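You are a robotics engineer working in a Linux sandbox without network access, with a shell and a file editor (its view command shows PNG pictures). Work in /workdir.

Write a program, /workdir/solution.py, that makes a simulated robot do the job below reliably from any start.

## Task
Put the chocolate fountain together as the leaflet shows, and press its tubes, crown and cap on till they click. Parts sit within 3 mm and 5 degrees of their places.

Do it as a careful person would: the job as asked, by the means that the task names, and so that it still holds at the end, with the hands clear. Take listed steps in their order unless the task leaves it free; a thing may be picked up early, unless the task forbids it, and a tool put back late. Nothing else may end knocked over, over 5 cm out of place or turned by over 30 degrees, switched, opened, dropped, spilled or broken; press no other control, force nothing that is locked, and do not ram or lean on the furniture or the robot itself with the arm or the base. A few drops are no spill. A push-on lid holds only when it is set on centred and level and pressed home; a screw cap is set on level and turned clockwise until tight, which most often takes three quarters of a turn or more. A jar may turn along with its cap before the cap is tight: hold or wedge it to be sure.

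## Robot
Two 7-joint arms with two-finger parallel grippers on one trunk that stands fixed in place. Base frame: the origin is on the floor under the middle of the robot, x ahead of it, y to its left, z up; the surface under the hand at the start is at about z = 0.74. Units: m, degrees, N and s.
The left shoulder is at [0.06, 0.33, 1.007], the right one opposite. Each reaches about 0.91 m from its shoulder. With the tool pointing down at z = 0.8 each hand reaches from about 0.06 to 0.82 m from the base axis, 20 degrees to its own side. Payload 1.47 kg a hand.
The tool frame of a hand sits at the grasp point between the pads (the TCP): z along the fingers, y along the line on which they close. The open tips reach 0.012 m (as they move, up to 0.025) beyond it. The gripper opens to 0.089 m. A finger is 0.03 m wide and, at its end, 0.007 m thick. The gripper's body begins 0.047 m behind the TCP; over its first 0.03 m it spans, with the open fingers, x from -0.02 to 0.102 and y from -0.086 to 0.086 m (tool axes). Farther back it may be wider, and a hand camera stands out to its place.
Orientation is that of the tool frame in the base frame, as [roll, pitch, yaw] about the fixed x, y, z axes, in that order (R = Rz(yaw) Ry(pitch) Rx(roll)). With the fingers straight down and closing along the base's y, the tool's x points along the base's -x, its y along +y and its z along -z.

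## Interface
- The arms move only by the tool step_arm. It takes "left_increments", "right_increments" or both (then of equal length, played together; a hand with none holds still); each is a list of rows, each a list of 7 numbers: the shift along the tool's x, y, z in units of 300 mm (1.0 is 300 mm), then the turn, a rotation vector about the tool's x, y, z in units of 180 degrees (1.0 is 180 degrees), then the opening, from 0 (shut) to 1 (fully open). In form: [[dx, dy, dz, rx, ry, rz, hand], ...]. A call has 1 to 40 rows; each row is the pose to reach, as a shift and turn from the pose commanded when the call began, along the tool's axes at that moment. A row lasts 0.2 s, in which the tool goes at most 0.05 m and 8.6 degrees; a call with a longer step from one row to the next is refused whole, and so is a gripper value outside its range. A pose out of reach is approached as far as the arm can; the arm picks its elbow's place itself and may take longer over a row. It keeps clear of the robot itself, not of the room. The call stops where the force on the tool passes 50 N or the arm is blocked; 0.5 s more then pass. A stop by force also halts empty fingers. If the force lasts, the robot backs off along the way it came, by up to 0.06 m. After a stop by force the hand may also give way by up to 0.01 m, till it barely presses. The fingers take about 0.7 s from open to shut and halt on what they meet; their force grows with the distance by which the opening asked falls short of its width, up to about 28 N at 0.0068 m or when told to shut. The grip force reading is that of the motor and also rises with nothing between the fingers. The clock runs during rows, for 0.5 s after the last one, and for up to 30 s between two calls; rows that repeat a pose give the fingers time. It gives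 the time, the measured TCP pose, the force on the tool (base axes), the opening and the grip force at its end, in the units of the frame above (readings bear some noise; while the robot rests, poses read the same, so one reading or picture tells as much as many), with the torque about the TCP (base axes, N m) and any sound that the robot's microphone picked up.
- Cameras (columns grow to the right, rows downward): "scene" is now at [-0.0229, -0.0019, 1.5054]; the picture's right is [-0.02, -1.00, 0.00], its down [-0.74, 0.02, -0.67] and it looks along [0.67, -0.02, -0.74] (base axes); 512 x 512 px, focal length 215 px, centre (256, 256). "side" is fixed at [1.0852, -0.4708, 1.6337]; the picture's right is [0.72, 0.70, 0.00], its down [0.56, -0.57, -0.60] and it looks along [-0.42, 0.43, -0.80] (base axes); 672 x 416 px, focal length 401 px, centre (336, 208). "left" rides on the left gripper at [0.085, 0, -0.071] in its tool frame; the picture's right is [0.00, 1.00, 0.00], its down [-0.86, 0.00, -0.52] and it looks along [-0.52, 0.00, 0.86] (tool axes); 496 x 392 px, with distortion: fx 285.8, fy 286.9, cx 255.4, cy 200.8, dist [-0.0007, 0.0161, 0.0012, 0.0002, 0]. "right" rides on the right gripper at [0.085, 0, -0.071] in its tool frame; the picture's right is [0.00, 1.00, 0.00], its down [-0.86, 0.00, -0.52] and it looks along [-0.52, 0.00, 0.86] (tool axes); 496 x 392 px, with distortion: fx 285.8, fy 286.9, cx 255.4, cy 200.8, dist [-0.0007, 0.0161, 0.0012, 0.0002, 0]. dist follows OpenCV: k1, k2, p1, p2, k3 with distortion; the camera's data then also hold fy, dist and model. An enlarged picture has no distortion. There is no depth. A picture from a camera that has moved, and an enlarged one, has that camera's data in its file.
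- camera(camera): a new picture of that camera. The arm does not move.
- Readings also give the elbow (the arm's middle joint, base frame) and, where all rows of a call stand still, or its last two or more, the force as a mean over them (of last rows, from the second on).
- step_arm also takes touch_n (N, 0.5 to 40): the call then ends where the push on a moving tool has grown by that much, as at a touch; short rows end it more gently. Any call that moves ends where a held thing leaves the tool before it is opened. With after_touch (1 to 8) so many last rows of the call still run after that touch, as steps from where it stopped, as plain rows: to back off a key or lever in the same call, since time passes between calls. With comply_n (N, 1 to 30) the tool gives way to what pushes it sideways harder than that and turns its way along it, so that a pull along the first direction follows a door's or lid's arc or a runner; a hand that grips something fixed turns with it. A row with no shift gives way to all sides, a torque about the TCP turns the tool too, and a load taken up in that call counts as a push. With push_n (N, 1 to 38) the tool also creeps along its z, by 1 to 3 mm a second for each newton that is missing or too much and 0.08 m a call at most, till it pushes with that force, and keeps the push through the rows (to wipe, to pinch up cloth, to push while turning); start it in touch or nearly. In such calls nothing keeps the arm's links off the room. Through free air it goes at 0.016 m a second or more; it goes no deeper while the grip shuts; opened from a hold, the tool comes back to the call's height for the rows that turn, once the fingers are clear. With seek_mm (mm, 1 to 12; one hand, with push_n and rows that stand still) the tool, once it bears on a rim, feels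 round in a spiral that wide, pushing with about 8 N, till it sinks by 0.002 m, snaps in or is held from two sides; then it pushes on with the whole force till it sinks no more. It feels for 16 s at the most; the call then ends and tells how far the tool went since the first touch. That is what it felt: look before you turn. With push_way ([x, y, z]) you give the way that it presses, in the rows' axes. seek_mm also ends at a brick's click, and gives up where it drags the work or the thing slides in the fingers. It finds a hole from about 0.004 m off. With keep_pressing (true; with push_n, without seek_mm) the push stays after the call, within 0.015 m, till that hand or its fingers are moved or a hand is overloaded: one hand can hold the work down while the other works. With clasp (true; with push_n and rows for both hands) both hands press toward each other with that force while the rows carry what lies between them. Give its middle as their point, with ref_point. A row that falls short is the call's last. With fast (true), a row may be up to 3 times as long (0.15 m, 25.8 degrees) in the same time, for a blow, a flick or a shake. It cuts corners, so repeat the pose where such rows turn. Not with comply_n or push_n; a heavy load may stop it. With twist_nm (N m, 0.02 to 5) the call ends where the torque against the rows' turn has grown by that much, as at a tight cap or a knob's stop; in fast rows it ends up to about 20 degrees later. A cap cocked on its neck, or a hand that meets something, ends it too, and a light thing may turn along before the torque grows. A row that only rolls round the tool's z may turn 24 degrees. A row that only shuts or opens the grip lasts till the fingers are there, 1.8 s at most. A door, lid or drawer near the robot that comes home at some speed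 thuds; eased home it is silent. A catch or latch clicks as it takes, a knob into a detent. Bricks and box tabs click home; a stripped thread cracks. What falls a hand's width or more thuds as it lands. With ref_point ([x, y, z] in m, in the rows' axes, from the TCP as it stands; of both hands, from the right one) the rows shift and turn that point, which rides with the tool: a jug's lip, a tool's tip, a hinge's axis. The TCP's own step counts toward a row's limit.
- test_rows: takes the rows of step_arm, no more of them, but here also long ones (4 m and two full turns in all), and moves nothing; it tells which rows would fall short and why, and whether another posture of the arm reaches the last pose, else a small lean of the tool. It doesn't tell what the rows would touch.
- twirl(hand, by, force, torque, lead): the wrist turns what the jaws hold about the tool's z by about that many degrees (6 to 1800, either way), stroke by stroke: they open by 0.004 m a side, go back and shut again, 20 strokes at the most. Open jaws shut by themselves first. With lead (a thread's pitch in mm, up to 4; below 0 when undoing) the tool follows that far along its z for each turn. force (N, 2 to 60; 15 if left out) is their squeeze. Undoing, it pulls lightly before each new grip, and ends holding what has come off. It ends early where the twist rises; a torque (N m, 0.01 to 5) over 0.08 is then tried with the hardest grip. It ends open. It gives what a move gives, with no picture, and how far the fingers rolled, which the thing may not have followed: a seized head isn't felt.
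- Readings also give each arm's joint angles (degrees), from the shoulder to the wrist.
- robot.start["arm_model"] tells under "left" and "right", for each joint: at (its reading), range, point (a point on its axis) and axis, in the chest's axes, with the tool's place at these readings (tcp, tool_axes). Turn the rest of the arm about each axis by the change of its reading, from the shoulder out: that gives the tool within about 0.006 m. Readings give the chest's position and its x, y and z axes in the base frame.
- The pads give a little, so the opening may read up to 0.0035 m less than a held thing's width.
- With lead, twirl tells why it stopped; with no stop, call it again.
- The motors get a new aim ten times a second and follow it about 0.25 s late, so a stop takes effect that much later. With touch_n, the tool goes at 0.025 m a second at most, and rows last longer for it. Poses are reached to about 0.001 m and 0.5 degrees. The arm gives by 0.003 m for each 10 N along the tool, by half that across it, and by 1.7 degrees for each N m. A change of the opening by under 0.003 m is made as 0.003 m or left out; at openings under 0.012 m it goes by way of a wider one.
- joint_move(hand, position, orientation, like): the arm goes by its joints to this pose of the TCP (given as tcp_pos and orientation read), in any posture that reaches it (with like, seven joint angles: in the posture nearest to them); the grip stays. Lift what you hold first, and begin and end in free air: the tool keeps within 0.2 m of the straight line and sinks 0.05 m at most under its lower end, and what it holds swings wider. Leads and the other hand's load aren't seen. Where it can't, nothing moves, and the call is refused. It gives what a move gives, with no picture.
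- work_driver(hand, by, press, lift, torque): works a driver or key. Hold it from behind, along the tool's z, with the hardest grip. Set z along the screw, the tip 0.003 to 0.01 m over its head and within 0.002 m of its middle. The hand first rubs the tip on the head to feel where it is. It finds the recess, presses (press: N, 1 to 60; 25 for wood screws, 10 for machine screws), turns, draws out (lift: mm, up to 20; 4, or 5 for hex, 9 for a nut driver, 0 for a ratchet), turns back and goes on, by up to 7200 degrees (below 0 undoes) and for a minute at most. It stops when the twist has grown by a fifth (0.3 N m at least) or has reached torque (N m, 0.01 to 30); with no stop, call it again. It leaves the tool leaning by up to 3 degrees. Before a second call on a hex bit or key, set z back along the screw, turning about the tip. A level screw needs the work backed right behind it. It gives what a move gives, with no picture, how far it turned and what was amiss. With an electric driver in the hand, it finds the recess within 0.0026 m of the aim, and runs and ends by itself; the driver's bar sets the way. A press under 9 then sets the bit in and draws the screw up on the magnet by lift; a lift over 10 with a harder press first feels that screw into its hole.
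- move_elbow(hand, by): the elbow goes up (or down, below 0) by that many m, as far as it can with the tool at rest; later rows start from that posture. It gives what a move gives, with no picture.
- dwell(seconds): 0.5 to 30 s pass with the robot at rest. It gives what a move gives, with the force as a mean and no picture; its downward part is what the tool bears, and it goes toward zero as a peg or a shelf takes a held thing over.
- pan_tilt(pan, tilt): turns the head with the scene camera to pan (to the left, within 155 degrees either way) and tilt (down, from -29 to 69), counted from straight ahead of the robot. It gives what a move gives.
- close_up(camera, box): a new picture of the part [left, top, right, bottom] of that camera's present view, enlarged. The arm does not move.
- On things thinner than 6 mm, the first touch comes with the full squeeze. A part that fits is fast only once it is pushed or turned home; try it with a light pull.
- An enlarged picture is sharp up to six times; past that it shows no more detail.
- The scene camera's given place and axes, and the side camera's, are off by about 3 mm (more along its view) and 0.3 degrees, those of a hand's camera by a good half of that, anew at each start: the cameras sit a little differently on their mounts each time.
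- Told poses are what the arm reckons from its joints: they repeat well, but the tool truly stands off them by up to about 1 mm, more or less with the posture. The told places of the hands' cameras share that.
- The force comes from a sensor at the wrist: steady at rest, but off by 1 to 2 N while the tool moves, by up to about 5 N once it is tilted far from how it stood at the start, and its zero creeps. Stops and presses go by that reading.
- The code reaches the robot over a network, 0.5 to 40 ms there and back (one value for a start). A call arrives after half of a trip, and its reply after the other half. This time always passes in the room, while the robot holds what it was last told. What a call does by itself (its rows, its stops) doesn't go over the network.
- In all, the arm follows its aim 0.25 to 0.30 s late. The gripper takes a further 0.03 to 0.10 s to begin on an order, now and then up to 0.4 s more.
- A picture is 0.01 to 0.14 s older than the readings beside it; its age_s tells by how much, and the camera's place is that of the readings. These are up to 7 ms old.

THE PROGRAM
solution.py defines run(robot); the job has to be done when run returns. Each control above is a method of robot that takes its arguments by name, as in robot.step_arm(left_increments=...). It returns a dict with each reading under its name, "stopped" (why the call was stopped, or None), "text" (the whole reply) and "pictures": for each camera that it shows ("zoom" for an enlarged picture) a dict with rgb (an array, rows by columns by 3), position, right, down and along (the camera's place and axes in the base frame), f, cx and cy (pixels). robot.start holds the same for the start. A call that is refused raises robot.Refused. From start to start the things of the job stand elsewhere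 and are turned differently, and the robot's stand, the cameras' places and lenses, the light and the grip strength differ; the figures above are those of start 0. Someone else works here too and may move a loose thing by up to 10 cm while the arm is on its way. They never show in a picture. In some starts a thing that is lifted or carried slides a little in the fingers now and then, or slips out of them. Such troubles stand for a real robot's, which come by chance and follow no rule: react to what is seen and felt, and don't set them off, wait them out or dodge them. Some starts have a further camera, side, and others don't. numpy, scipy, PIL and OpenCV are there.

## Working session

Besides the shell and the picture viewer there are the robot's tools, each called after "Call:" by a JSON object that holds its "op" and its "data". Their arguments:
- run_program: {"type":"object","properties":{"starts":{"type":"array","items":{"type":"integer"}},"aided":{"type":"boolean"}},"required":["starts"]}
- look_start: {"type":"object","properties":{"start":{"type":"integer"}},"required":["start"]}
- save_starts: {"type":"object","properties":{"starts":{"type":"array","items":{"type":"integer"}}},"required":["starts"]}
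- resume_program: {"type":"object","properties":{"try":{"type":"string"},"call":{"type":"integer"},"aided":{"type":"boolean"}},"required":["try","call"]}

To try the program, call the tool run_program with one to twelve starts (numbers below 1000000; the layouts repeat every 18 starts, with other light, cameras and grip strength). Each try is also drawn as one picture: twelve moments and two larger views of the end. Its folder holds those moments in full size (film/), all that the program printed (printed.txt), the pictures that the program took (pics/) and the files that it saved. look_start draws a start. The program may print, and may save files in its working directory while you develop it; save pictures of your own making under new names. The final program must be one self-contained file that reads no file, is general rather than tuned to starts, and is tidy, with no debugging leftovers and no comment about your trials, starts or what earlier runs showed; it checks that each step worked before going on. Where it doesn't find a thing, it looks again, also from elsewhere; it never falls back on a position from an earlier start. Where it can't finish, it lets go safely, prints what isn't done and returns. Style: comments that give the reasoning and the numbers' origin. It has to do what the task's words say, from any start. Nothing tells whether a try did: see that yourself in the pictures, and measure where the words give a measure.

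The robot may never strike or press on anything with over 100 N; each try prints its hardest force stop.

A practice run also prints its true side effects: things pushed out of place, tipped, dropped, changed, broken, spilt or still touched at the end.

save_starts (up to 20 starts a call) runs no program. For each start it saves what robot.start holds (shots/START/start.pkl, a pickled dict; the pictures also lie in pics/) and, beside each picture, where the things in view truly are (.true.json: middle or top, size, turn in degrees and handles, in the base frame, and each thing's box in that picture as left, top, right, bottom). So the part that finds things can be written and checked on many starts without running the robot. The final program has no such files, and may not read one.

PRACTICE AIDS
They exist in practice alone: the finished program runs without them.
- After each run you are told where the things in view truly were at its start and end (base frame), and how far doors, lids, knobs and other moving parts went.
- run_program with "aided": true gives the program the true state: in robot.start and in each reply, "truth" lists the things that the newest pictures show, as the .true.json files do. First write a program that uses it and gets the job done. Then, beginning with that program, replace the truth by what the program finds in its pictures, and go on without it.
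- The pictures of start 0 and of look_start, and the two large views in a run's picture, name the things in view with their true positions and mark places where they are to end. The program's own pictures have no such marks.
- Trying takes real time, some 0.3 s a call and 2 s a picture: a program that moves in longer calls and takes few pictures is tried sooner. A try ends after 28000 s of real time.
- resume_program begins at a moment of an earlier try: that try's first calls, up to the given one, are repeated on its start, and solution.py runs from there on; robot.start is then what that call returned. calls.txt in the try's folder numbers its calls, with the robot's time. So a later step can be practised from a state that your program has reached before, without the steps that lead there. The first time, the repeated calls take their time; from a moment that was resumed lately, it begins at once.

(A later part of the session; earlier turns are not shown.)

```bash
cd /workdir && cat src/30_vision.py dev/debug.py dev/lib.py lg.py
```

```text
# ---------------------------------------------------------------------------------------------
# Vision: the parts mirror their surroundings, so they are found by their edges, not their colour
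# ---------------------------------------------------------------------------------------------

class View:
    """One picture, or a mosaic of equally enlarged ones, with the pinhole camera that took it."""

    def __init__(self, pictures, shift=0.0):
        first = pictures[0]
        self.eye, self.f = first["position"] + shift, first["f"]
        self.axes = np.array([first["right"], first["down"], first["along"]])
        centres = np.array([[picture["cx"], picture["cy"]] for picture in pictures])
        self.centre = centres.max(0) - 0.5
        corners, (h, w) = np.round(centres.max(0) - centres).astype(int), first["rgb"].shape[:2]
        self.size = corners.max(0) + [w, h]
        image = np.zeros((self.size[1], self.size[0], 3), np.float32)
        for (u, v), picture in zip(corners, pictures):
            image[v:v + h, u:u + w] = picture["rgb"]
        self.image, self.line_maps = cv2.GaussianBlur(image, (0, 0), 0.7), {}
        self.unexplained = np.ones(self.size[::-1], np.uint8)

    def project(self, points):
        d = (points - self.eye) @ self.axes.T
        return self.f * d[..., :2] / np.maximum(d[..., 2:], 1e-3) + self.centre

    def normals(self, points, tangents):
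        return unit(self.project(points + 1e-5 * tangents) - self.project(points))[:, ::-1] * [1, -1]

    def shows(self, points):
        uv = self.project(points)
        return ((uv > 3) & (uv < self.size - 4)).all(-1)

    def pixel(self, point):
        """The size of a pixel at a point, in m."""
        return max((point - self.eye) @ self.axes[2], 0.01) / self.f

    def read(self, picture, points, *channel):
        """Values of a map that covers the image at any scale, where the points are seen."""
        size = np.array(picture.shape[1::-1])
        cells = np.clip((self.project(points) + 0.5) * (size / self.size), 0, size - 1).astype(int)
        return picture[(cells[..., 1], cells[..., 0], *channel)]

    def lines(self, slack):
        """For each of 8 directions, how clear an edge (0 to 255) lies within slack pixels."""
        level = max(0, round(2 * np.log2(slack / 2.2)))
        if level not in self.line_maps:
            small = cv2.resize(self.image, np.round(self.size / 2 ** (level / 2)).astype(int),
                               interpolation=cv2.INTER_AREA)
            slope = (cv2.Sobel(small, -1, 1, 0) + 1j * cv2.Sobel(small, -1, 0, 1)) / 8
            doubled, power = (slope ** 2).sum(2), (np.abs(slope) ** 2).sum(2) + 1e-6
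            # Noise and wood grain stay under about 4 grey levels a pixel, more in coarser maps.
            strength = power / (power + 3 * (4 + min(level, 4) / 2) ** 2)
            maps = []
            for k in range(8):
                match = np.maximum(2 * (doubled * (-1j) ** (k / 2)).real / power - 1, 0)
                match = cv2.GaussianBlur((255 * strength * match).astype(np.uint8), (0, 0), 0.7)
                maps.append(cv2.GaussianBlur(cv2.dilate(match, np.ones((3, 3), np.uint8)), (0, 0), 1))
            maps = np.stack(maps, -1) * cv2.resize(self.unexplained, small.shape[1::-1])[..., None]
            maps[[0, -1]], maps[:, [0, -1]] = 0, 0
            self.line_maps[level] = maps
        return self.line_maps[level]

    def explain(self, body):
        """Strike out the edges on a body that has been found, so that nothing else is matched to them."""
        cv2.fillConvexPoly(self.unexplained, cv2.convexHull(self.project(body.outline(self.eye)[0]).astype(np.int32)), 0)
        self.line_maps = {}

    def edges(self, uv, normals, span):
        """The best edge within span pixels along each normal: its offset, weight and slant."""
        steps = np.arange(-np.ceil(span) - 1, np.ceil(span) + 1.1, 0.5)
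        at = (uv + np.multiply.outer(range(-2, 3), normals[:, ::-1] * [1, -1]))[:, :, None] + steps[:, None] * normals[:, None]
        strips = np.array([cv2.remap(self.image, strip, None, cv2.INTER_CUBIC, borderMode=cv2.BORDER_REPLICATE)
                           for strip in at.astype(np.float32)])
        rise = (strips[:, :, 2:] - strips[:, :, :-2]).mean(0)
        slope = norm(rise)
        left, peak, right = slope[:, :-2], slope[:, 1:-1], slope[:, 2:]
        slant = np.abs(dot(strips[4, :, 2:-2] - strips[0, :, 2:-2], rise[:, 1:-1])) / (4 * peak ** 2 + 1e-6)
        merit = ((peak >= left) & (peak > right) & (peak > 3.5) & (slant < 0.5)) * np.minimum(peak, 25)
        merit = merit * np.exp(-1.5 * (steps[2:-2] / span) ** 2)
        best = np.arange(len(uv)), merit.argmax(1)
        between = 0.25 * (left - right)[best] / np.minimum((left - 2 * peak + right)[best], -1e-6)
        found = merit[best] > 0
        return found * (steps[2:-2][best[1]] + between), found * np.minimum(peak[best] / 15, 1), slant[best]

    def not_wood(self):
        """A map (0 to 1) of what has another hue than the table, whatever the light's colour."""
        hue = np.log(self.image + 4) @ np.array([[1, 0], [-1, 1], [0, -1]], np.float32)
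        spots = grid(np.arange(0.28, 0.95, 0.01), np.arange(-0.5, 0.5, 0.01), [TABLE]).reshape(-1, 3)
        other = norm(hue - np.median(self.read(hue, spots[self.shows(spots)]), 0)) > 0.3
        return cv2.blur(other.astype(np.float32), (7, 7))

    def shade(self):
        """A map of the brightness against that of the wood round about."""
        grey = cv2.blur(self.image.mean(2), (5, 5))
        wood = (self.not_wood[::8, ::8] < 0.1).astype(np.float32)
        total, weight = (cv2.GaussianBlur(m, (0, 0), self.f / 100) for m in (grey[::8, ::8] * wood, wood))
        return grey / (cv2.resize(total / (weight + 1e-6), self.size) + 1)


def visible_outline(view, bodies, screens):
    """The edge points of the bodies that are in the picture and behind nothing else."""
    found = []
    for body in bodies:
        points, tangents = body.outline(view.eye)
        seen = view.shows(points)
        for other in [*bodies, *screens]:
            if other is not body and seen.any() and may_hide(other, body, view.eye):
                seen[seen] = ~other.hides(points[seen] + 3e-4 * unit(view.eye - points[seen]), view.eye)
        found.append((points[seen], tangents[seen]))
    return [np.concatenate(column) for column in zip(*found)]


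def may_hide(screen, body, eye):
    if isinstance(screen, Balls):
        return True
    halves = [np.degrees(np.arcsin(min(1, b.shape.size / norm(b.centre - eye)))) for b in (screen, body)]
    return angle(screen.centre - eye, body.centre - eye) < sum(halves)


def agreement(view, bodies, screens, shifts, slack):
    """How much of the bodies' outline has an edge within slack (m), for each of the shifts."""
    points, tangents = visible_outline(view, bodies, screens)
    every = max(1, len(points) // 80)
    points, normals = points[::every], view.normals(points, tangents)[::every]
    directions = np.round(np.arctan2(normals[:, 1], normals[:, 0]) * 8 / np.pi).astype(int) % 8
    lines = view.read(view.lines(slack / view.pixel(bodies[0].centre)), points + shifts[:, None], directions)
    return lines.sum(1) / 255 / (len(points) + 5)


def fit(view, bodies, screens, leeway, reach):
    """Move the bodies as one until their outline lies on the picture's edges.

    The rows of leeway are the motions that they may make (a shift, then a turn about the first
    body's middle), each as large as is likely. reach (m) is how far off the outline may start.
    Returns the moved bodies and the share of the outline that lies on an edge of its direction.
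    """
    pivot, pixel = bodies[0].centre, view.pixel(bodies[0].centre)
    # Edges are found to a third of a pixel, and the profiles are good to 0.1 mm.
    noise = max(0.35, 1e-4 / pixel)
    amounts, moved = np.zeros(len(leeway)), bodies
    for span in [*np.geomspace(max(reach / pixel, 6 * noise), 6 * noise, 5), 5 * noise]:
        points, tangents = visible_outline(view, moved, screens)
        if len(points) < 12:
            return moved, 0.0
        uv, normals = view.project(points), view.normals(points, tangents)
        offsets, strength, slant = view.edges(uv, normals, span)
        motions = leeway[:, None, :3] + np.cross(leeway[:, None, 3:], points - moved[0].centre)
        slopes = dot(view.project(points + 1e-3 * motions) - uv, normals).T / 1e-3
        change = np.zeros(len(leeway))
        for _ in range(6):
            # Neighbouring points share their errors: the whole outline counts as 30 measurements.
            weights = strength / (1 + ((offsets - slopes @ change) * 4 / span) ** 2) * 30 / len(uv) / noise ** 2
            change = np.linalg.solve((slopes.T * weights) @ slopes + np.eye(len(leeway)),
                                     (slopes.T * weights) @ offsets - amounts)
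        amounts += change
        motion = amounts @ leeway
        moved = [body.moved(motion[:3], turn_by(motion[3:]), pivot) for body in bodies]
    on_edge = (strength > 0) & (np.abs(offsets - slopes @ change) < 2.5 * noise) & (slant < 0.3)
    return moved, on_edge.sum() / (len(points) + 5)


def motions(shifts=(), turns=()):
    """Rows for a leeway, from shift vectors in m and turn vectors in degrees."""
    return np.array([[*s, 0, 0, 0] for s in shifts] + [[0, 0, 0, *np.radians(t)] for t in turns], float)


# How a thing on the table may be off; height and tilt only make up for the camera's own errors.
ON_TABLE = motions(np.diag([0.01, 0.01, 0.001]), np.diag([0.3, 0.3, 10]))


def settled(seen, resting):
    """The body where it was seen, but at the height and tilt at which it has to rest."""
    rotation = turn_by(turn_vector(seen.R @ resting.R.T) * UP)
    return resting.moved((seen.centre - resting.centre) * LEVEL, rotation)


def locate(view, bodies, screens, leeway, step=0.002):
    """Like fit, but first try all poses within one and a half times the leeway, step (m) apart."""
    def choices(rows, lever):
        counts = (1.5 * norm(rows) * lever / step).astype(int)
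        return grid(*[np.arange(-n, n + 1) * 1.5 / max(n, 1) for n in counts]).reshape(-1, len(rows)) @ rows

    shifts, guesses = choices(leeway[:, :3], 1), []
    for twist in choices(leeway[:, 3:], bodies[0].shape.size):
        turned = [body.moved(0, turn_by(twist), bodies[0].centre) for body in bodies]
        scores = agreement(view, turned, screens, shifts, step / 2)
        guesses.append((scores.max(), [body.moved(shifts[scores.argmax()]) for body in turned]))
    starts = [bodies] + [guess for _, guess in best_of(guesses, 3)]
    return max((fit(view, start, screens, leeway, step) for start in starts), key=lambda result: result[1])


def find(view, shape, places, screens, step=0.004):
    """The best few fits (share of the outline seen, body) of a shape that rests at one of the places."""
    guesses = []
    # Within a 10 cm cell the shape looks much the same, so one outline serves for all of it.
    cells = np.unique(np.floor(places / 0.1), axis=0, return_inverse=True)[1].ravel()
    for cell in np.unique(cells):
        spots, here = places[cells == cell], []
        for R, height in shape.rests():
            body = Body.around(shape, spots.mean(0) + height * UP, R)
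            scores = agreement(view, [body], [], spots - spots.mean(0), step / 2)
            here.append((scores.max(), body.moved(spots[scores.argmax()] - spots.mean(0))))
        guesses += best_of(here, 4)
    fits = [(*fit(view, [body], screens, ON_TABLE, step), body) for _, body in best_of(guesses, 16)]
    return [(share, settled(seen, body)) for (seen,), share, body in fits]


def best_of(scored, count):
    return sorted(scored, key=lambda entry: -entry[0])[:count]


def likely_places(view, name, table, known):
    """The free spots of the table where the picture's colours would suit the thing."""
    shape = SHAPES[name]
    places = grid(*[np.arange(low + 0.01, high - 0.01, 0.004) for low, high in table.T], [TABLE]).reshape(-1, 3)
    lift = UP * min(height for _, height in shape.rests())
    places = places[view.shows((places + lift)[:, None] + shape.size * np.vstack([np.eye(3), -np.eye(3)])).all(1)]
    ring = (places + lift)[:, None] + 0.45 * shape.size * heading(np.arange(0, 360, 45.0))
    if name == "stand":
        suits = np.median(view.read(view.shade, ring), 1) < 0.8
    elif name in PLASTIC:
        dark = view.read(view.shade, places + lift) < 0.6
        suits = (view.read(view.not_wood, places + lift) > 0.5) & (dark == (name == "cap"))
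    else:
        # Upright steel mirrors the wood near the table, but not at its top.
        rings = [ring, ring - lift + 0.8 * shape.height * UP]
        suits = view.read(view.not_wood, np.array(rings)).mean(2).max(0) > 0.3
    places = places[suits]
    for body in known:
        footprint = body.shape.radius if isinstance(body.shape, Round) else 0
        places = places[(body.distance(places + lift) > 0.008) & (norm((places - body.centre)[:, :2]) > footprint)
                        & ~body.hides(places + lift, view.eye)]
    return places


def plastic_share(view, share, body):
    """Auger and cap show few edges, and grain and shadows mimic those, so their colour counts too."""
    core = body.p + np.outer(fractions(20) * body.shape.height, body.axis)
    return (share + 0.25) * view.read(view.not_wood, core).mean()


def find_table(view):
    """The table's extent as [[near x, right y], [far x, left y]], as far as the view shows it."""
    xs, ys = np.arange(0.1, 1.1, 0.005), np.arange(-0.9, 0.9, 0.005)
    spots = grid(xs, ys, [TABLE])[:, :, 0]
    wood = (view.read(view.not_wood, spots) < 0.5) & view.shows(spots)
    rows, columns = wood.mean(1), wood.mean(0)
    return np.array([xs[rows > 0.4 * rows.max()][[0, -1]], ys[columns > 0.4 * columns.max()][[0, -1]]]).T


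def find_leaflet(view):
    """The leaflet's stand: a board with wood before it and beside it, and none on it."""
    inside, outside = [], []
    for gap in (0.002, 0.006, 0.015):
        for y in np.linspace(-0.2, 0.2, 15):
            inside.append([0.45 * gap, y, 0.9 * gap])
            outside.append([-gap, y, 0])
        for side, up in itertools.product((-1, 1), (0.01, 0.03, 0.05)):
            inside.append([0.45 * up, side * (0.21 - gap), 0.9 * up])
            outside.append([0.45 * up, side * (0.21 + gap), 0.9 * up])
    other = view.not_wood
    score, p, yaw = 0.0, np.array([0.8, 0.0, TABLE]), 0.0
    for step, depth, width, yaws in ((0.01, 0.3, 0.6, range(-42, 43, 3)), (0.002, 0.02, 0.03, np.arange(-4, 4.1, 0.5))):
        spots = p + grid(np.arange(-depth, depth, step), np.arange(-width, width, step), [0]).reshape(-1, 1, 3)
        for trial in yaw + np.array(yaws):
            on, off = (view.read(other, spots + points @ turn(UP, trial).T).mean(1) for points in (inside, outside))
            best = np.argmax(on - off)
            if on[best] - off[best] > score:
                score, p, yaw = on[best] - off[best], spots[best, 0], trial
    return Body(LEAFLET, p, turn(UP, yaw))


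# ---- development wrapper (not part of the final program) ----
import pickle, traceback, sys, time, builtins
np.set_printoptions(precision=2, suppress=True, linewidth=170)
KEEP = True; _log = None; _n = [0]; _t = [0.]
def print(*a):
    builtins.print('%6.1f' % _t[0], *a, file=_log, flush=True)
def _f(v, k=1): return '[' + ' '.join('%.*f' % (k, x) for x in v) + ']'
def _draw(view, before, after, screens, tag):
    sc = 2 if view.size[0] < 600 else 1
    im = cv2.resize(np.clip(view.image[..., ::-1], 0, 255).astype(np.uint8), None, fx=sc, fy=sc, interpolation=cv2.INTER_CUBIC)
    if after:
        P, _ = visible_outline(view, after, screens)
        for p in view.project(P): cv2.circle(im, tuple(np.round(((p + .5) * sc - .5) * 16).astype(int)), 16 * sc, (0, 255, 0), -1, cv2.LINE_AA, 4)
    if view.axes[1, 2] > 0: im = im[::-1, ::-1]
    _n[0] += 1
    if view.size[0] < 600 and KEEP: pickle.dump((view.image.astype(np.float16), view.eye, view.axes, view.f, view.centre, [(_name(b), b.p, b.R) for b in before], [(_name(b), b.p, b.R) for b in after], [(s.centres, s.radii) if isinstance(s, Balls) else (_name(s), s.p, s.R) for s in screens]), open('v%03d.pkl' % _n[0], 'wb'))
    cv2.imwrite('v%03d_%s.jpg' % (_n[0], tag), im); return _n[0]
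def _name(b): return next((n for n, s in SHAPES.items() if s is b.shape), 'x').replace(' ', '')
_locate = locate
def locate(view, bodies, screens, leeway, *a, **k):
    r = _locate(view, bodies, screens, leeway, *a, **k); f = sys._getframe(1)
    while f.f_code.co_name.startswith('<'): f = f.f_back
    who = f.f_code.co_name
    n = 0 if view.size[0] > 600 or (_name(bodies[0]) == 'cap' and who == 'measure' and r[1] < .6) else _draw(view, bodies, r[0], screens, who + '_' + _name(bodies[0]))
    if n or view.size[0] > 600: print('  v%d %s %s share %.2f n %d shift %s turn %.1f' % (n, who, _name(bodies[0]), r[1], len(visible_outline(view, r[0], screens)[0]), _f((r[0][0].centre - bodies[0].centre) * 1000), angle(r[0][0].axis, bodies[0].axis)))
    return r
_survey = Scene.survey
def _sv(self, view, *a, **k):
    r = _survey(self, view, *a, **k); print('  v%d survey; missing' % _draw(view, 0, list(self.things.values()), [], 'survey'), [n for n in SHAPES if n not in self.things]); return r
Scene.survey = _sv
class _Robot:
    def __init__(s, r): s._r = r; s.start = r.start; s.Refused = r.Refused; s.n = 0
    def __getattr__(s, name):
        def call(**k):
            s.n += 1
            try: r = getattr(s._r, name)(**k)
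            except s.Refused as e: print('#%d !! REFUSED' % s.n, name, _f(k.get('like', []), 0), e); raise
            if 'time' in r and name not in ('camera', 'close_up'):
                _t[0] = r['time']; h = k.get('hand') or ('left' if 'left_increments' in k else 'right')
                pickle.dump((s.n, name, h, k, r[h + '_joint angles'], r[h + '_tcp_pos'], r[h + '_orientation'], r['stopped']), open('calls.pkl', 'ab'))
                extra = [l for l in r['text'].split('\n') if l and not l.startswith(('left_', 'right_', 'left joints', 'right joints', 'time', 'chest', 'head', 'hardest press'))]
                d = _f(np.array(k[h + '_increments'][-1][:3]) * 300) if name == 'step_arm' else ('dq %.0f' % np.abs(np.array(k['like']) - r[h + '_joint angles']).max() if 'like' in k else '')
                print('#%d' % s.n, name[:5], h[0], d, {a: b for a, b in k.items() if a in ('touch_n', 'push_n', 'seek_mm', 'comply_n')} or '', 'p', _f(np.array(r[h + '_tcp_pos']) * 1000), 'F', _f(r[h + '_ft_force']), 'w %.1f' % (r[h + '_width'] * 1000), _f(r[h + '_joint angles'], 0) if name != 'step_arm' else '', ' | '.join(extra).replace('the force on the tool changed by as much as was asked; the commanded pose is now the pose reached','touch')[:330])
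            return r
        return call
def _wrap(name):
    f = getattr(Job, name, None)
    if f is None: return
    def g(self, *a, **k):
        print('==', name, *[x for x in a if isinstance(x, str)], *['lean %.0f' % np.degrees(np.arctan2(x.held.axis[0], -x.held.axis[2])) for x in a if isinstance(x, Grasp)])
        pickle.dump((name, self.robot.n, {n: (b.p, b.R) for n, b in self.scene.things.items()}, self.scene.table, list(self.scene.fitted), dict(self.scene.offsets), [(x.q, x.width, x.load, x.held and (x.held.p, x.held.R)) for x in self.arms]), open('states.pkl', 'ab'))
        try: return f(self, *a, **k)
        except Setback as e: print('!! SETBACK in', name, e); raise
    setattr(Job, name, g)
for _m in ('pick', 'put', 'set_down', 'press', 'look_around', 'let_go', 'press_down', 'put_back', 'get_bearings'): _wrap(_m)
_run = run
def run(robot):
    global _log
    _log = open('log.txt', 'w'); _n[0] = 0; t0 = time.process_time()
    try: _run(_Robot(robot))
    except Exception: print(traceback.format_exc()); builtins.print(traceback.format_exc()[-120:])
    L = open('log.txt').read().split('\n')
    builtins.print('t %.0f cpu %.0f clicks %d seeks %d' % (_t[0], time.process_time() - t0, sum('snap' in l and '#' in l for l in L), sum('seek_mm' in l for l in L)), '; '.join(l[7:90].replace('SETBACK in ', '') if 'leant' not in l else l[7:12] + l[l.index('leant') - 14:] for l in L if ('!!' in l and 'REFUSED joint' not in l) or 'Not done' in l or 'Stopped:' in l or 'together' in l or 'leant' in l)[:500])
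import glob,pickle,sys,time,json
for _f in sorted(glob.glob('/workdir/src/*.py')): exec(compile(open(_f).read(),_f,'exec'))
np.set_printoptions(precision=3,suppress=True,linewidth=170)
TN={'base':'fountain base','basin':'fountain basin','long tube':'long tower tube','medium tube':'medium tower tube','short tube':'short tower tube','cap':'auger cap'}
def draw(view,bodies,screens=(),scale=1,im=None,col=(0,255,0)):
    if im is None: im=cv2.resize(np.clip(view.image[...,::-1],0,255).astype(np.uint8),None,fx=scale,fy=scale,interpolation=cv2.INTER_CUBIC)
    if bodies:
        P,_=visible_outline(view,bodies,screens)
        for p in view.project(P): cv2.circle(im,tuple(np.round(((p+.5)*scale-.5)*16).astype(int)),12,col,-1,cv2.LINE_AA,4)
    return im
def load(f):
    im,eye,axes,ff,c,bef,aft,scr=pickle.load(open(f,'rb')); v=View.__new__(View); v.image=im.astype(np.float32); v.eye,v.axes,v.f,v.centre=eye,axes,ff,c; v.size=np.array(im.shape[1::-1]); v.line_maps={}; v.unexplained=np.ones(im.shape[:2],np.uint8)
    mk=lambda L:[Balls(*x) if len(x)==2 else Body({k.replace(' ',''):s for k,s in SHAPES.items()}.get(x[0],LEAFLET),*x[1:]) for x in L]
    return v,mk(bef),mk(aft),mk(scr)
import sys,re,glob
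f=sorted(glob.glob('runs/%s*/log.txt'%sys.argv[1]))[0] if '_' not in sys.argv[1] else 'runs/%s_start%s/log.txt'%tuple(sys.argv[1].split('_'))
L=open(f).read().split('\n'); on=len(sys.argv)<3; out=[]; n=int(sys.argv[4]) if len(sys.argv)>4 else 200
for l in L:
    if not on and sys.argv[2] in l: on=True
    elif on and len(sys.argv)>3 and sys.argv[3] in l: break
    if on:
        l=re.sub(r'\s+',' ',l[7:]); l=re.sub(r'stopped in row \d+ \(\w+ hand\): the force on the tool changed by as much as was asked[^|]*','TOUCH',l)
        l=re.sub(r"step_ |[{}']|_n: ",'',l)
        if l.startswith('gap') and out: out[-1]=re.sub(r' p \[.*?\]','',out[-1])+' '+l
        else: out.append(l)
print('\n'.join(out[:n]))
```

```bash
cd /workdir && cat src/00_head.py src/15_parts.py src/40_arm.py
```

```text
import collections
import functools
import itertools
import re

import cv2
import numpy as np
from scipy.spatial import ConvexHull
from scipy.spatial.transform import Rotation

UP = np.array([0.0, 0.0, 1.0])
LEVEL = np.array([1.0, 1.0, 0.0])
HANDS = ("left", "right")


# ---------------------------------------------------------------------------------------------
# Small geometry
# ---------------------------------------------------------------------------------------------

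def unit(v):
    return v / np.maximum(np.linalg.norm(v, axis=-1, keepdims=True), 1e-12)


def norm(v):
    return np.linalg.norm(v, axis=-1)


def dot(a, b):
    return (a * b).sum(-1)


def fractions(n):
    """The middles of n equal parts of 0 to 1."""
    return (np.arange(n) + 0.5) / max(n, 1)


def grid(*axes):
    return np.stack(np.meshgrid(*axes, indexing="ij"), -1)


def turn(axis, degrees):
    """Rotation matrix about an axis; an array of angles gives an array of matrices."""
    return Rotation.from_rotvec(np.multiply.outer(np.radians(degrees), unit(np.array(axis, float)))).as_matrix()


def turn_by(vector):
    return Rotation.from_rotvec(vector).as_matrix()


def turn_vector(matrix):
    return Rotation.from_matrix(matrix).as_rotvec()


def angle(a, b):
    return float(np.degrees(np.arctan2(norm(np.cross(a, b)), a @ b)))


def across(a):
    """Two unit vectors square to a and to each other."""
    u = unit(np.cross(UP if abs(a[2]) < 0.9 else [0.0, 1.0, 0.0], a))
    return u, np.cross(a, u)


def turn_onto(a, b):
    """The least rotation that takes direction a to direction b."""
    axis = np.cross(a, b)
    return turn(axis if norm(axis) > 1e-9 else across(a)[0], angle(a, b))


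def heading(degrees):
    return np.stack([np.cos(np.radians(degrees)), np.sin(np.radians(degrees)), 0.0 * degrees], -1)


# ---------------------------------------------------------------------------------------------
# The fountain. All profiles are in mm, measured on enlarged hand camera pictures of the parts.
# ---------------------------------------------------------------------------------------------

TABLE = 0.74


def tube_shape(radius, flange, spigot, lying):
    """A socket below, a flange 4 mm wide and thick, an 18 mm neck and a 14 mm spigot on top."""
    r, neck, top = radius, flange + 22, flange + 36
    return Round([(r - 3, 16), (r - 3, 1), (r - 2, 0), (r, 0), (r, flange), (r + 4, flange), (r + 4, flange + 4),
                  (r, flange + 4), (r, neck - 0.6), (r - 0.6, neck), (spigot, neck), (spigot, top - 1.2),
                  (spigot - 1.2, top), (10.4, top), (10.4, 16)], tilts=(0, 180, lying))


def tier_shape(bore, radius, knee, height):
    """A skirt with a knee in it, under a collar that is 4 mm thick and stands 12 mm out of it."""
    return Round([(bore, height - 15), (radius - 3, 0), (radius, 0), knee, (bore + 4.1, height - 12.2),
                  (bore + 4.1, height), (bore, height)])


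SHAPES = {
    "base": Round([(0, 0), (76.5, 0), (76.5, 5), (80, 8), (80, 47), (78.5, 53), (60, 76), (58, 76), (58, 80),
                   (12.4, 80), (12.4, 92.5), (11, 94), (4, 94), (4, 123), (3, 124), (0, 124)], tilts=(0,)),
    "basin": Round([(13, 0), (65, 0), (92.7, 11), (100, 36), (96.8, 36), (90.9, 15), (60.5, 3), (28, 3), (28, 8),
                    (21.6, 8), (21.6, 20.8), (20.4, 22), (13, 22)]),
    "large tier": tier_shape(25.5, 72, (56.1, 18.5), 38),
    "medium tier": tier_shape(22.5, 58, (46.45, 16.4), 35),
    "small tier": tier_shape(19.5, 45, (37.5, 14.3), 32),
    "stand": Block(list(itertools.product((-40, 40), (-40, 40), (0, 24))), yaws=range(0, 90, 6)),
    # The auger's thread is 18 mm across.
    "auger": Round([(0, 30), (4.3, 30), (4.3, 0), (8.1, 0), (8.1, 33), (5.35, 33), (5.35, 208), (3.5, 208),
                    (3.5, 218), (2.4, 219), (0, 219)], tilts=(90,), bulge=[(5, 33), (9, 33), (9, 188), (5, 188)]),
    "long tube": tube_shape(25, 48, 18.6, lying=85.3),
    "medium tube": tube_shape(22, 36, 15.6, lying=90),
    "short tube": tube_shape(19, 26, 13.6, lying=102.9),
    "crown": Round([(10.4, 16), (14, 16), (14, 0), (17, 0), (17, 17), (28, 32), (25, 33), (14, 19), (10.4, 19)],
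                   tilts=(0, 180, 71)),
    "cap": Round([(0, 12), (3.8, 12), (3.8, 1), (4.8, 0), (9, 0), (9, 18.65), (5.5, 22), (0, 22)], tilts=(0, 180, 90)),
}
PLASTIC = ("auger", "cap")
LEAFLET = Block([(x, y, z) for x, z in ((0, 0), (135, 265), (193, 0)) for y in (-210, 210)])

# The leaflet's order, and the height of each part's underside over the table once it is home (m).
SEATS = {"basin": 0.080, "auger": 0.094, "long tube": 0.088, "large tier": 0.117, "medium tube": 0.158,
         "medium tier": 0.178, "short tube": 0.216, "small tier": 0.229, "crown": 0.264, "cap": 0.302}

# The parts that click, each with the opening and the height (mm) at which fingertips can press it.
CLICKING = {"long tube": (40, 70), "medium tube": (34, 58), "short tube": (30, 48), "crown": (43, 33), "cap": (0, 22)}

# The bands by which a part can be held: radius, the height that the pads' lowest corner reaches,
# and the band's other end (mm). The first serves for fitting the part; on a tube it ends at the
# flange, which backs the pads as they press. A second one serves only for moving the part about.
BANDS = {"basin": [(21.6, 10, 21)], "auger": [(9, 45, 85)],
         "long tube": [(25, 53, 69.5), (25, 46, 0)], "large tier": [(29.6, 26.5, 38)],
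         "medium tube": [(22, 41, 57.5), (22, 34, 0)], "medium tier": [(26.6, 23.5, 35)],
         "short tube": [(19, 31, 47.5), (19, 24, 0)], "small tier": [(23.6, 20.5, 32)],
         "crown": [(28, 17, 32), (17, 15, 0)], "cap": [(9, 1, 18.5), (9, 28, 0)]}


def rise_of(name):
    """How far over its seat a part passes 25 mm above the drive pin or the auger's tip."""
    top = SHAPES["base"].height if name in ("basin", "auger") else SEATS["auger"] + SHAPES["auger"].height
    return top + 0.025 - SEATS[name]


def joint_depth(name):
    """How far over its seat a part first meets the pin, neck or spigot that it slides onto."""
    return {"auger": 0.030, "tier": 0.018, "cap": 0.011}.get(name.split()[-1], 0.014)


# ---------------------------------------------------------------------------------------------
# The arms
# ---------------------------------------------------------------------------------------------

FULL_OPENING = 0.0888
PAD_BALLS = 40
ROLLS = np.arange(-172.0, 173.0, 8.0)
# What a hand camera sees of a finger, from the inner edge of its tip (mm; the corners are rounded).
FINGERS = {side: Block([(x, side * y, z) for x in (-15, 14.2) for y, z in ((0, -1.5), (7.7, -1.5), (8.7, -38.6), (0, -38.6))])
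           for side in (1, -1)}
# Balls that cover the right arm in the head camera's pictures: link, place in its frame, radius (mm).
LINK_BALLS = np.array([
    (0, 0, 0, -170, 60), (0, 0, 0, -90, 65), (0, 0, 0, 0, 70),
    (1, 0, 0, 55, 65), (1, 0, -90, 60, 65), (1, 0, -105, 0, 62), (1, 0, -165, 20, 62),
    (2, 5, 10, -65, 58), (2, 45, 25, -5, 64),
    (3, 0, 0, 40, 60), (3, 38, -32, 42, 58), (3, 28, -65, 35, 56), (3, 75, -65, 42, 56), (3, 60, -55, 0, 58),
    (3, 55, -115, 25, 56), (3, 77, -135, 5, 54),
    (4, 0, 5, -150, 52), (4, 0, 25, -110, 55), (4, 0, 40, -55, 52), (4, 0, 40, 0, 52),
    (5, 0, 0, 0, 48), (5, 36, 0, -20, 48), (5, 72, 0, -35, 48), (5, 70, -5, 0, 48), (5, 70, 40, -10, 50)])

# held: the part in the tool frame. fits: whether it can be put on the fountain when held like this.
Grasp = collections.namedtuple("Grasp", "cost held width fits")


class Setback(Exception):
    """A step didn't work; the part is looked for and tried again."""


def fingertip(width):
    """How far the tips reach beyond the TCP: they swing on 55 mm links, upright at 18 mm opening."""
    return np.sqrt(0.055 ** 2 - (width / 2 - 0.00894) ** 2) - 0.030


def hand_balls(width):
    """Balls (centres in the tool frame, radii) that fill the pads, links, body and camera of a hand."""
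    y, tip = 500 * width, 1000 * fingertip(width)
    balls = [(x, side * (y + 4), tip - back, 4) for side in (1, -1)
             for x in np.linspace(-11, 11, 4) for back in np.linspace(4, 34, 5)]
    knuckle_y, knuckle_z = 45 + 0.73 * y, -38 - 0.62 * y
    for side in (1, -1):
        balls += [(x, side * (y + 11), tip - back, 9) for x in (-5, 5) for back in (42, 54, 66)]
        balls += [(0, side * knuckle_y, knuckle_z, 9), (0, side * (knuckle_y + y + 14) / 2, (knuckle_z + tip - 40) / 2, 9)]
        balls += [(side * 14, aside, -54, 8) for aside in range(-40, 41, 16)]
        balls += [(0, side * 20, -80, 30), (0, side * 8, -108, 38), (0, side * 8, -135, 38), (87, side * 5, -81, 17),
                  (-48, side * 6, -92, 11), (-48, side * 6, -110, 11)]
    balls += [(65, 0, -100, 13), (48, 0, -112, 13), (0, -40, -163, 15), (0, 0, -170, 42)]
    balls = np.array(balls) / 1000
    return balls[:, :3], balls[:, 3]


def load_balls(body):
    """Balls that wrap a carried part: a string along its axis and a ring round its widest edge."""
    shape = body.shape
    r, z = shape.rz[shape.rz[:, 0].argmax()]
    ring = r * heading(np.arange(0, 360, 20.0)) + z * UP
    string = np.outer(np.linspace(0, shape.height, 8), UP)
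    return body.p + np.vstack([ring, string]) @ body.R.T, np.r_[np.full(18, r / 6), np.full(8, min(r, 0.02))]


class Arm:
    """One arm: its last readings, its load (a name, and held as a body in the tool frame), its moves."""

    def __init__(self, robot, hand):
        self.robot, self.hand, self.kinematics = robot, hand, Kinematics(robot.start, hand)
        self.clicks = 0
        self.note(robot.start)
        self.opening, self.load, self.held = self.width, None, None

    def note(self, reply):
        self.p, self.q, self.force, self.width = (np.array(reply[f"{self.hand}_{key}"])[()]
                                                  for key in ("tcp_pos", "joint angles", "ft_force", "width"))
        self.R = Rotation.from_euler("xyz", reply[f"{self.hand}_orientation"], degrees=True).as_matrix()
        self.clicks += bool(re.search(r"^heard.*(snap|click)", reply["text"], re.MULTILINE))
        return reply

    def glide(self, p=None, R=None, opening=None, speed=0.2, rest=0, **options):
        """Move the tool in a straight line, then stay there for rest rows. Returns why it stopped short, if so."""
        shift = np.zeros(3) if p is None else (p - self.p) @ self.R
        twist = np.zeros(3) if R is None else np.degrees(turn_vector(self.R.T @ R))
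        self.opening = self.opening if opening is None else opening
        count = int(np.ceil(max(min(norm(shift) / (0.2 * speed), 40 - rest), norm(twist) / 7, 1)))
        rows = [[*(shift * s / 0.3).tolist(), *(twist * s / 180).tolist(), float(min(self.opening / FULL_OPENING, 1))]
                for s in [*np.linspace(0, 1, count + 1)[1:], *[1] * rest]]
        return self.note(self.robot.step_arm(**{f"{self.hand}_increments": rows}, **options))["stopped"]

    def swing(self, q):
        """Move by the joints to the posture q. With a load, long moves may be refused: they are halved."""
        origins, axes = self.kinematics.frames(q)
        orientation = Rotation.from_matrix(axes[0, -1]).as_euler("xyz", degrees=True)
        try:
            reply = self.robot.joint_move(hand=self.hand, position=origins[0, -1].tolist(),
                                          orientation=orientation.tolist(), like=q.tolist())
        except self.robot.Refused:
            if effort(q - self.q) < 8:
                raise Setback("the robot refuses the way") from None
            self.swing((self.q + q) / 2)
            return self.swing(q)
        if self.note(reply)["stopped"]:
            raise Setback("the arm was stopped on its way")

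    def is_shut(self):
        return self.width < 0.004

    def grasp(self):
        return Grasp(0, self.held, self.width, True)

    def carried(self):
        return self.held.out_of(self.p, self.R)

    def fingers(self):
        return [Body(shape, np.array([0, side * self.width / 2, fingertip(self.width)]), np.eye(3)).out_of(self.p, self.R)
                for side, shape in FINGERS.items()]

    def link_balls(self, q):
        """Balls from the shoulder over the elbow to the wrist, for postures q (n, 7)."""
        origins, axes = self.kinematics.frames(q)
        link, centres = LINK_BALLS[:, 0], LINK_BALLS[:, 1:4] / 1000
        # The left arm is the right one's mirror image; sideways is z and y by turns along the arm.
        centres[np.arange(len(link)), 1 + link % 2] *= self.kinematics.sign[0]
        return origins[:, link] + np.einsum("nbij,bj->nbi", axes[:, link], centres), LINK_BALLS[:, 4] / 1000

    def balls(self, q):
        """Balls for the whole arm with its hand and its load, for postures q (n, 7)."""
        origins, axes = self.kinematics.frames(q)
        groups = [hand_balls(self.width)] + ([load_balls(self.held)] if self.held else [])
        groups = [self.link_balls(q)] + [(origins[:, -1:] + centres @ axes[:, -1].transpose(0, 2, 1), radii)
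                                         for centres, radii in groups]
        return np.concatenate([centres for centres, _ in groups], 1), np.concatenate([radii for _, radii in groups])

    def heap(self):
        centres, radii = self.balls(self.q)
        count = len(radii) - (len(load_balls(self.held)[1]) if self.held else 0)
        return Balls(centres[0, :count], radii[:count])
```

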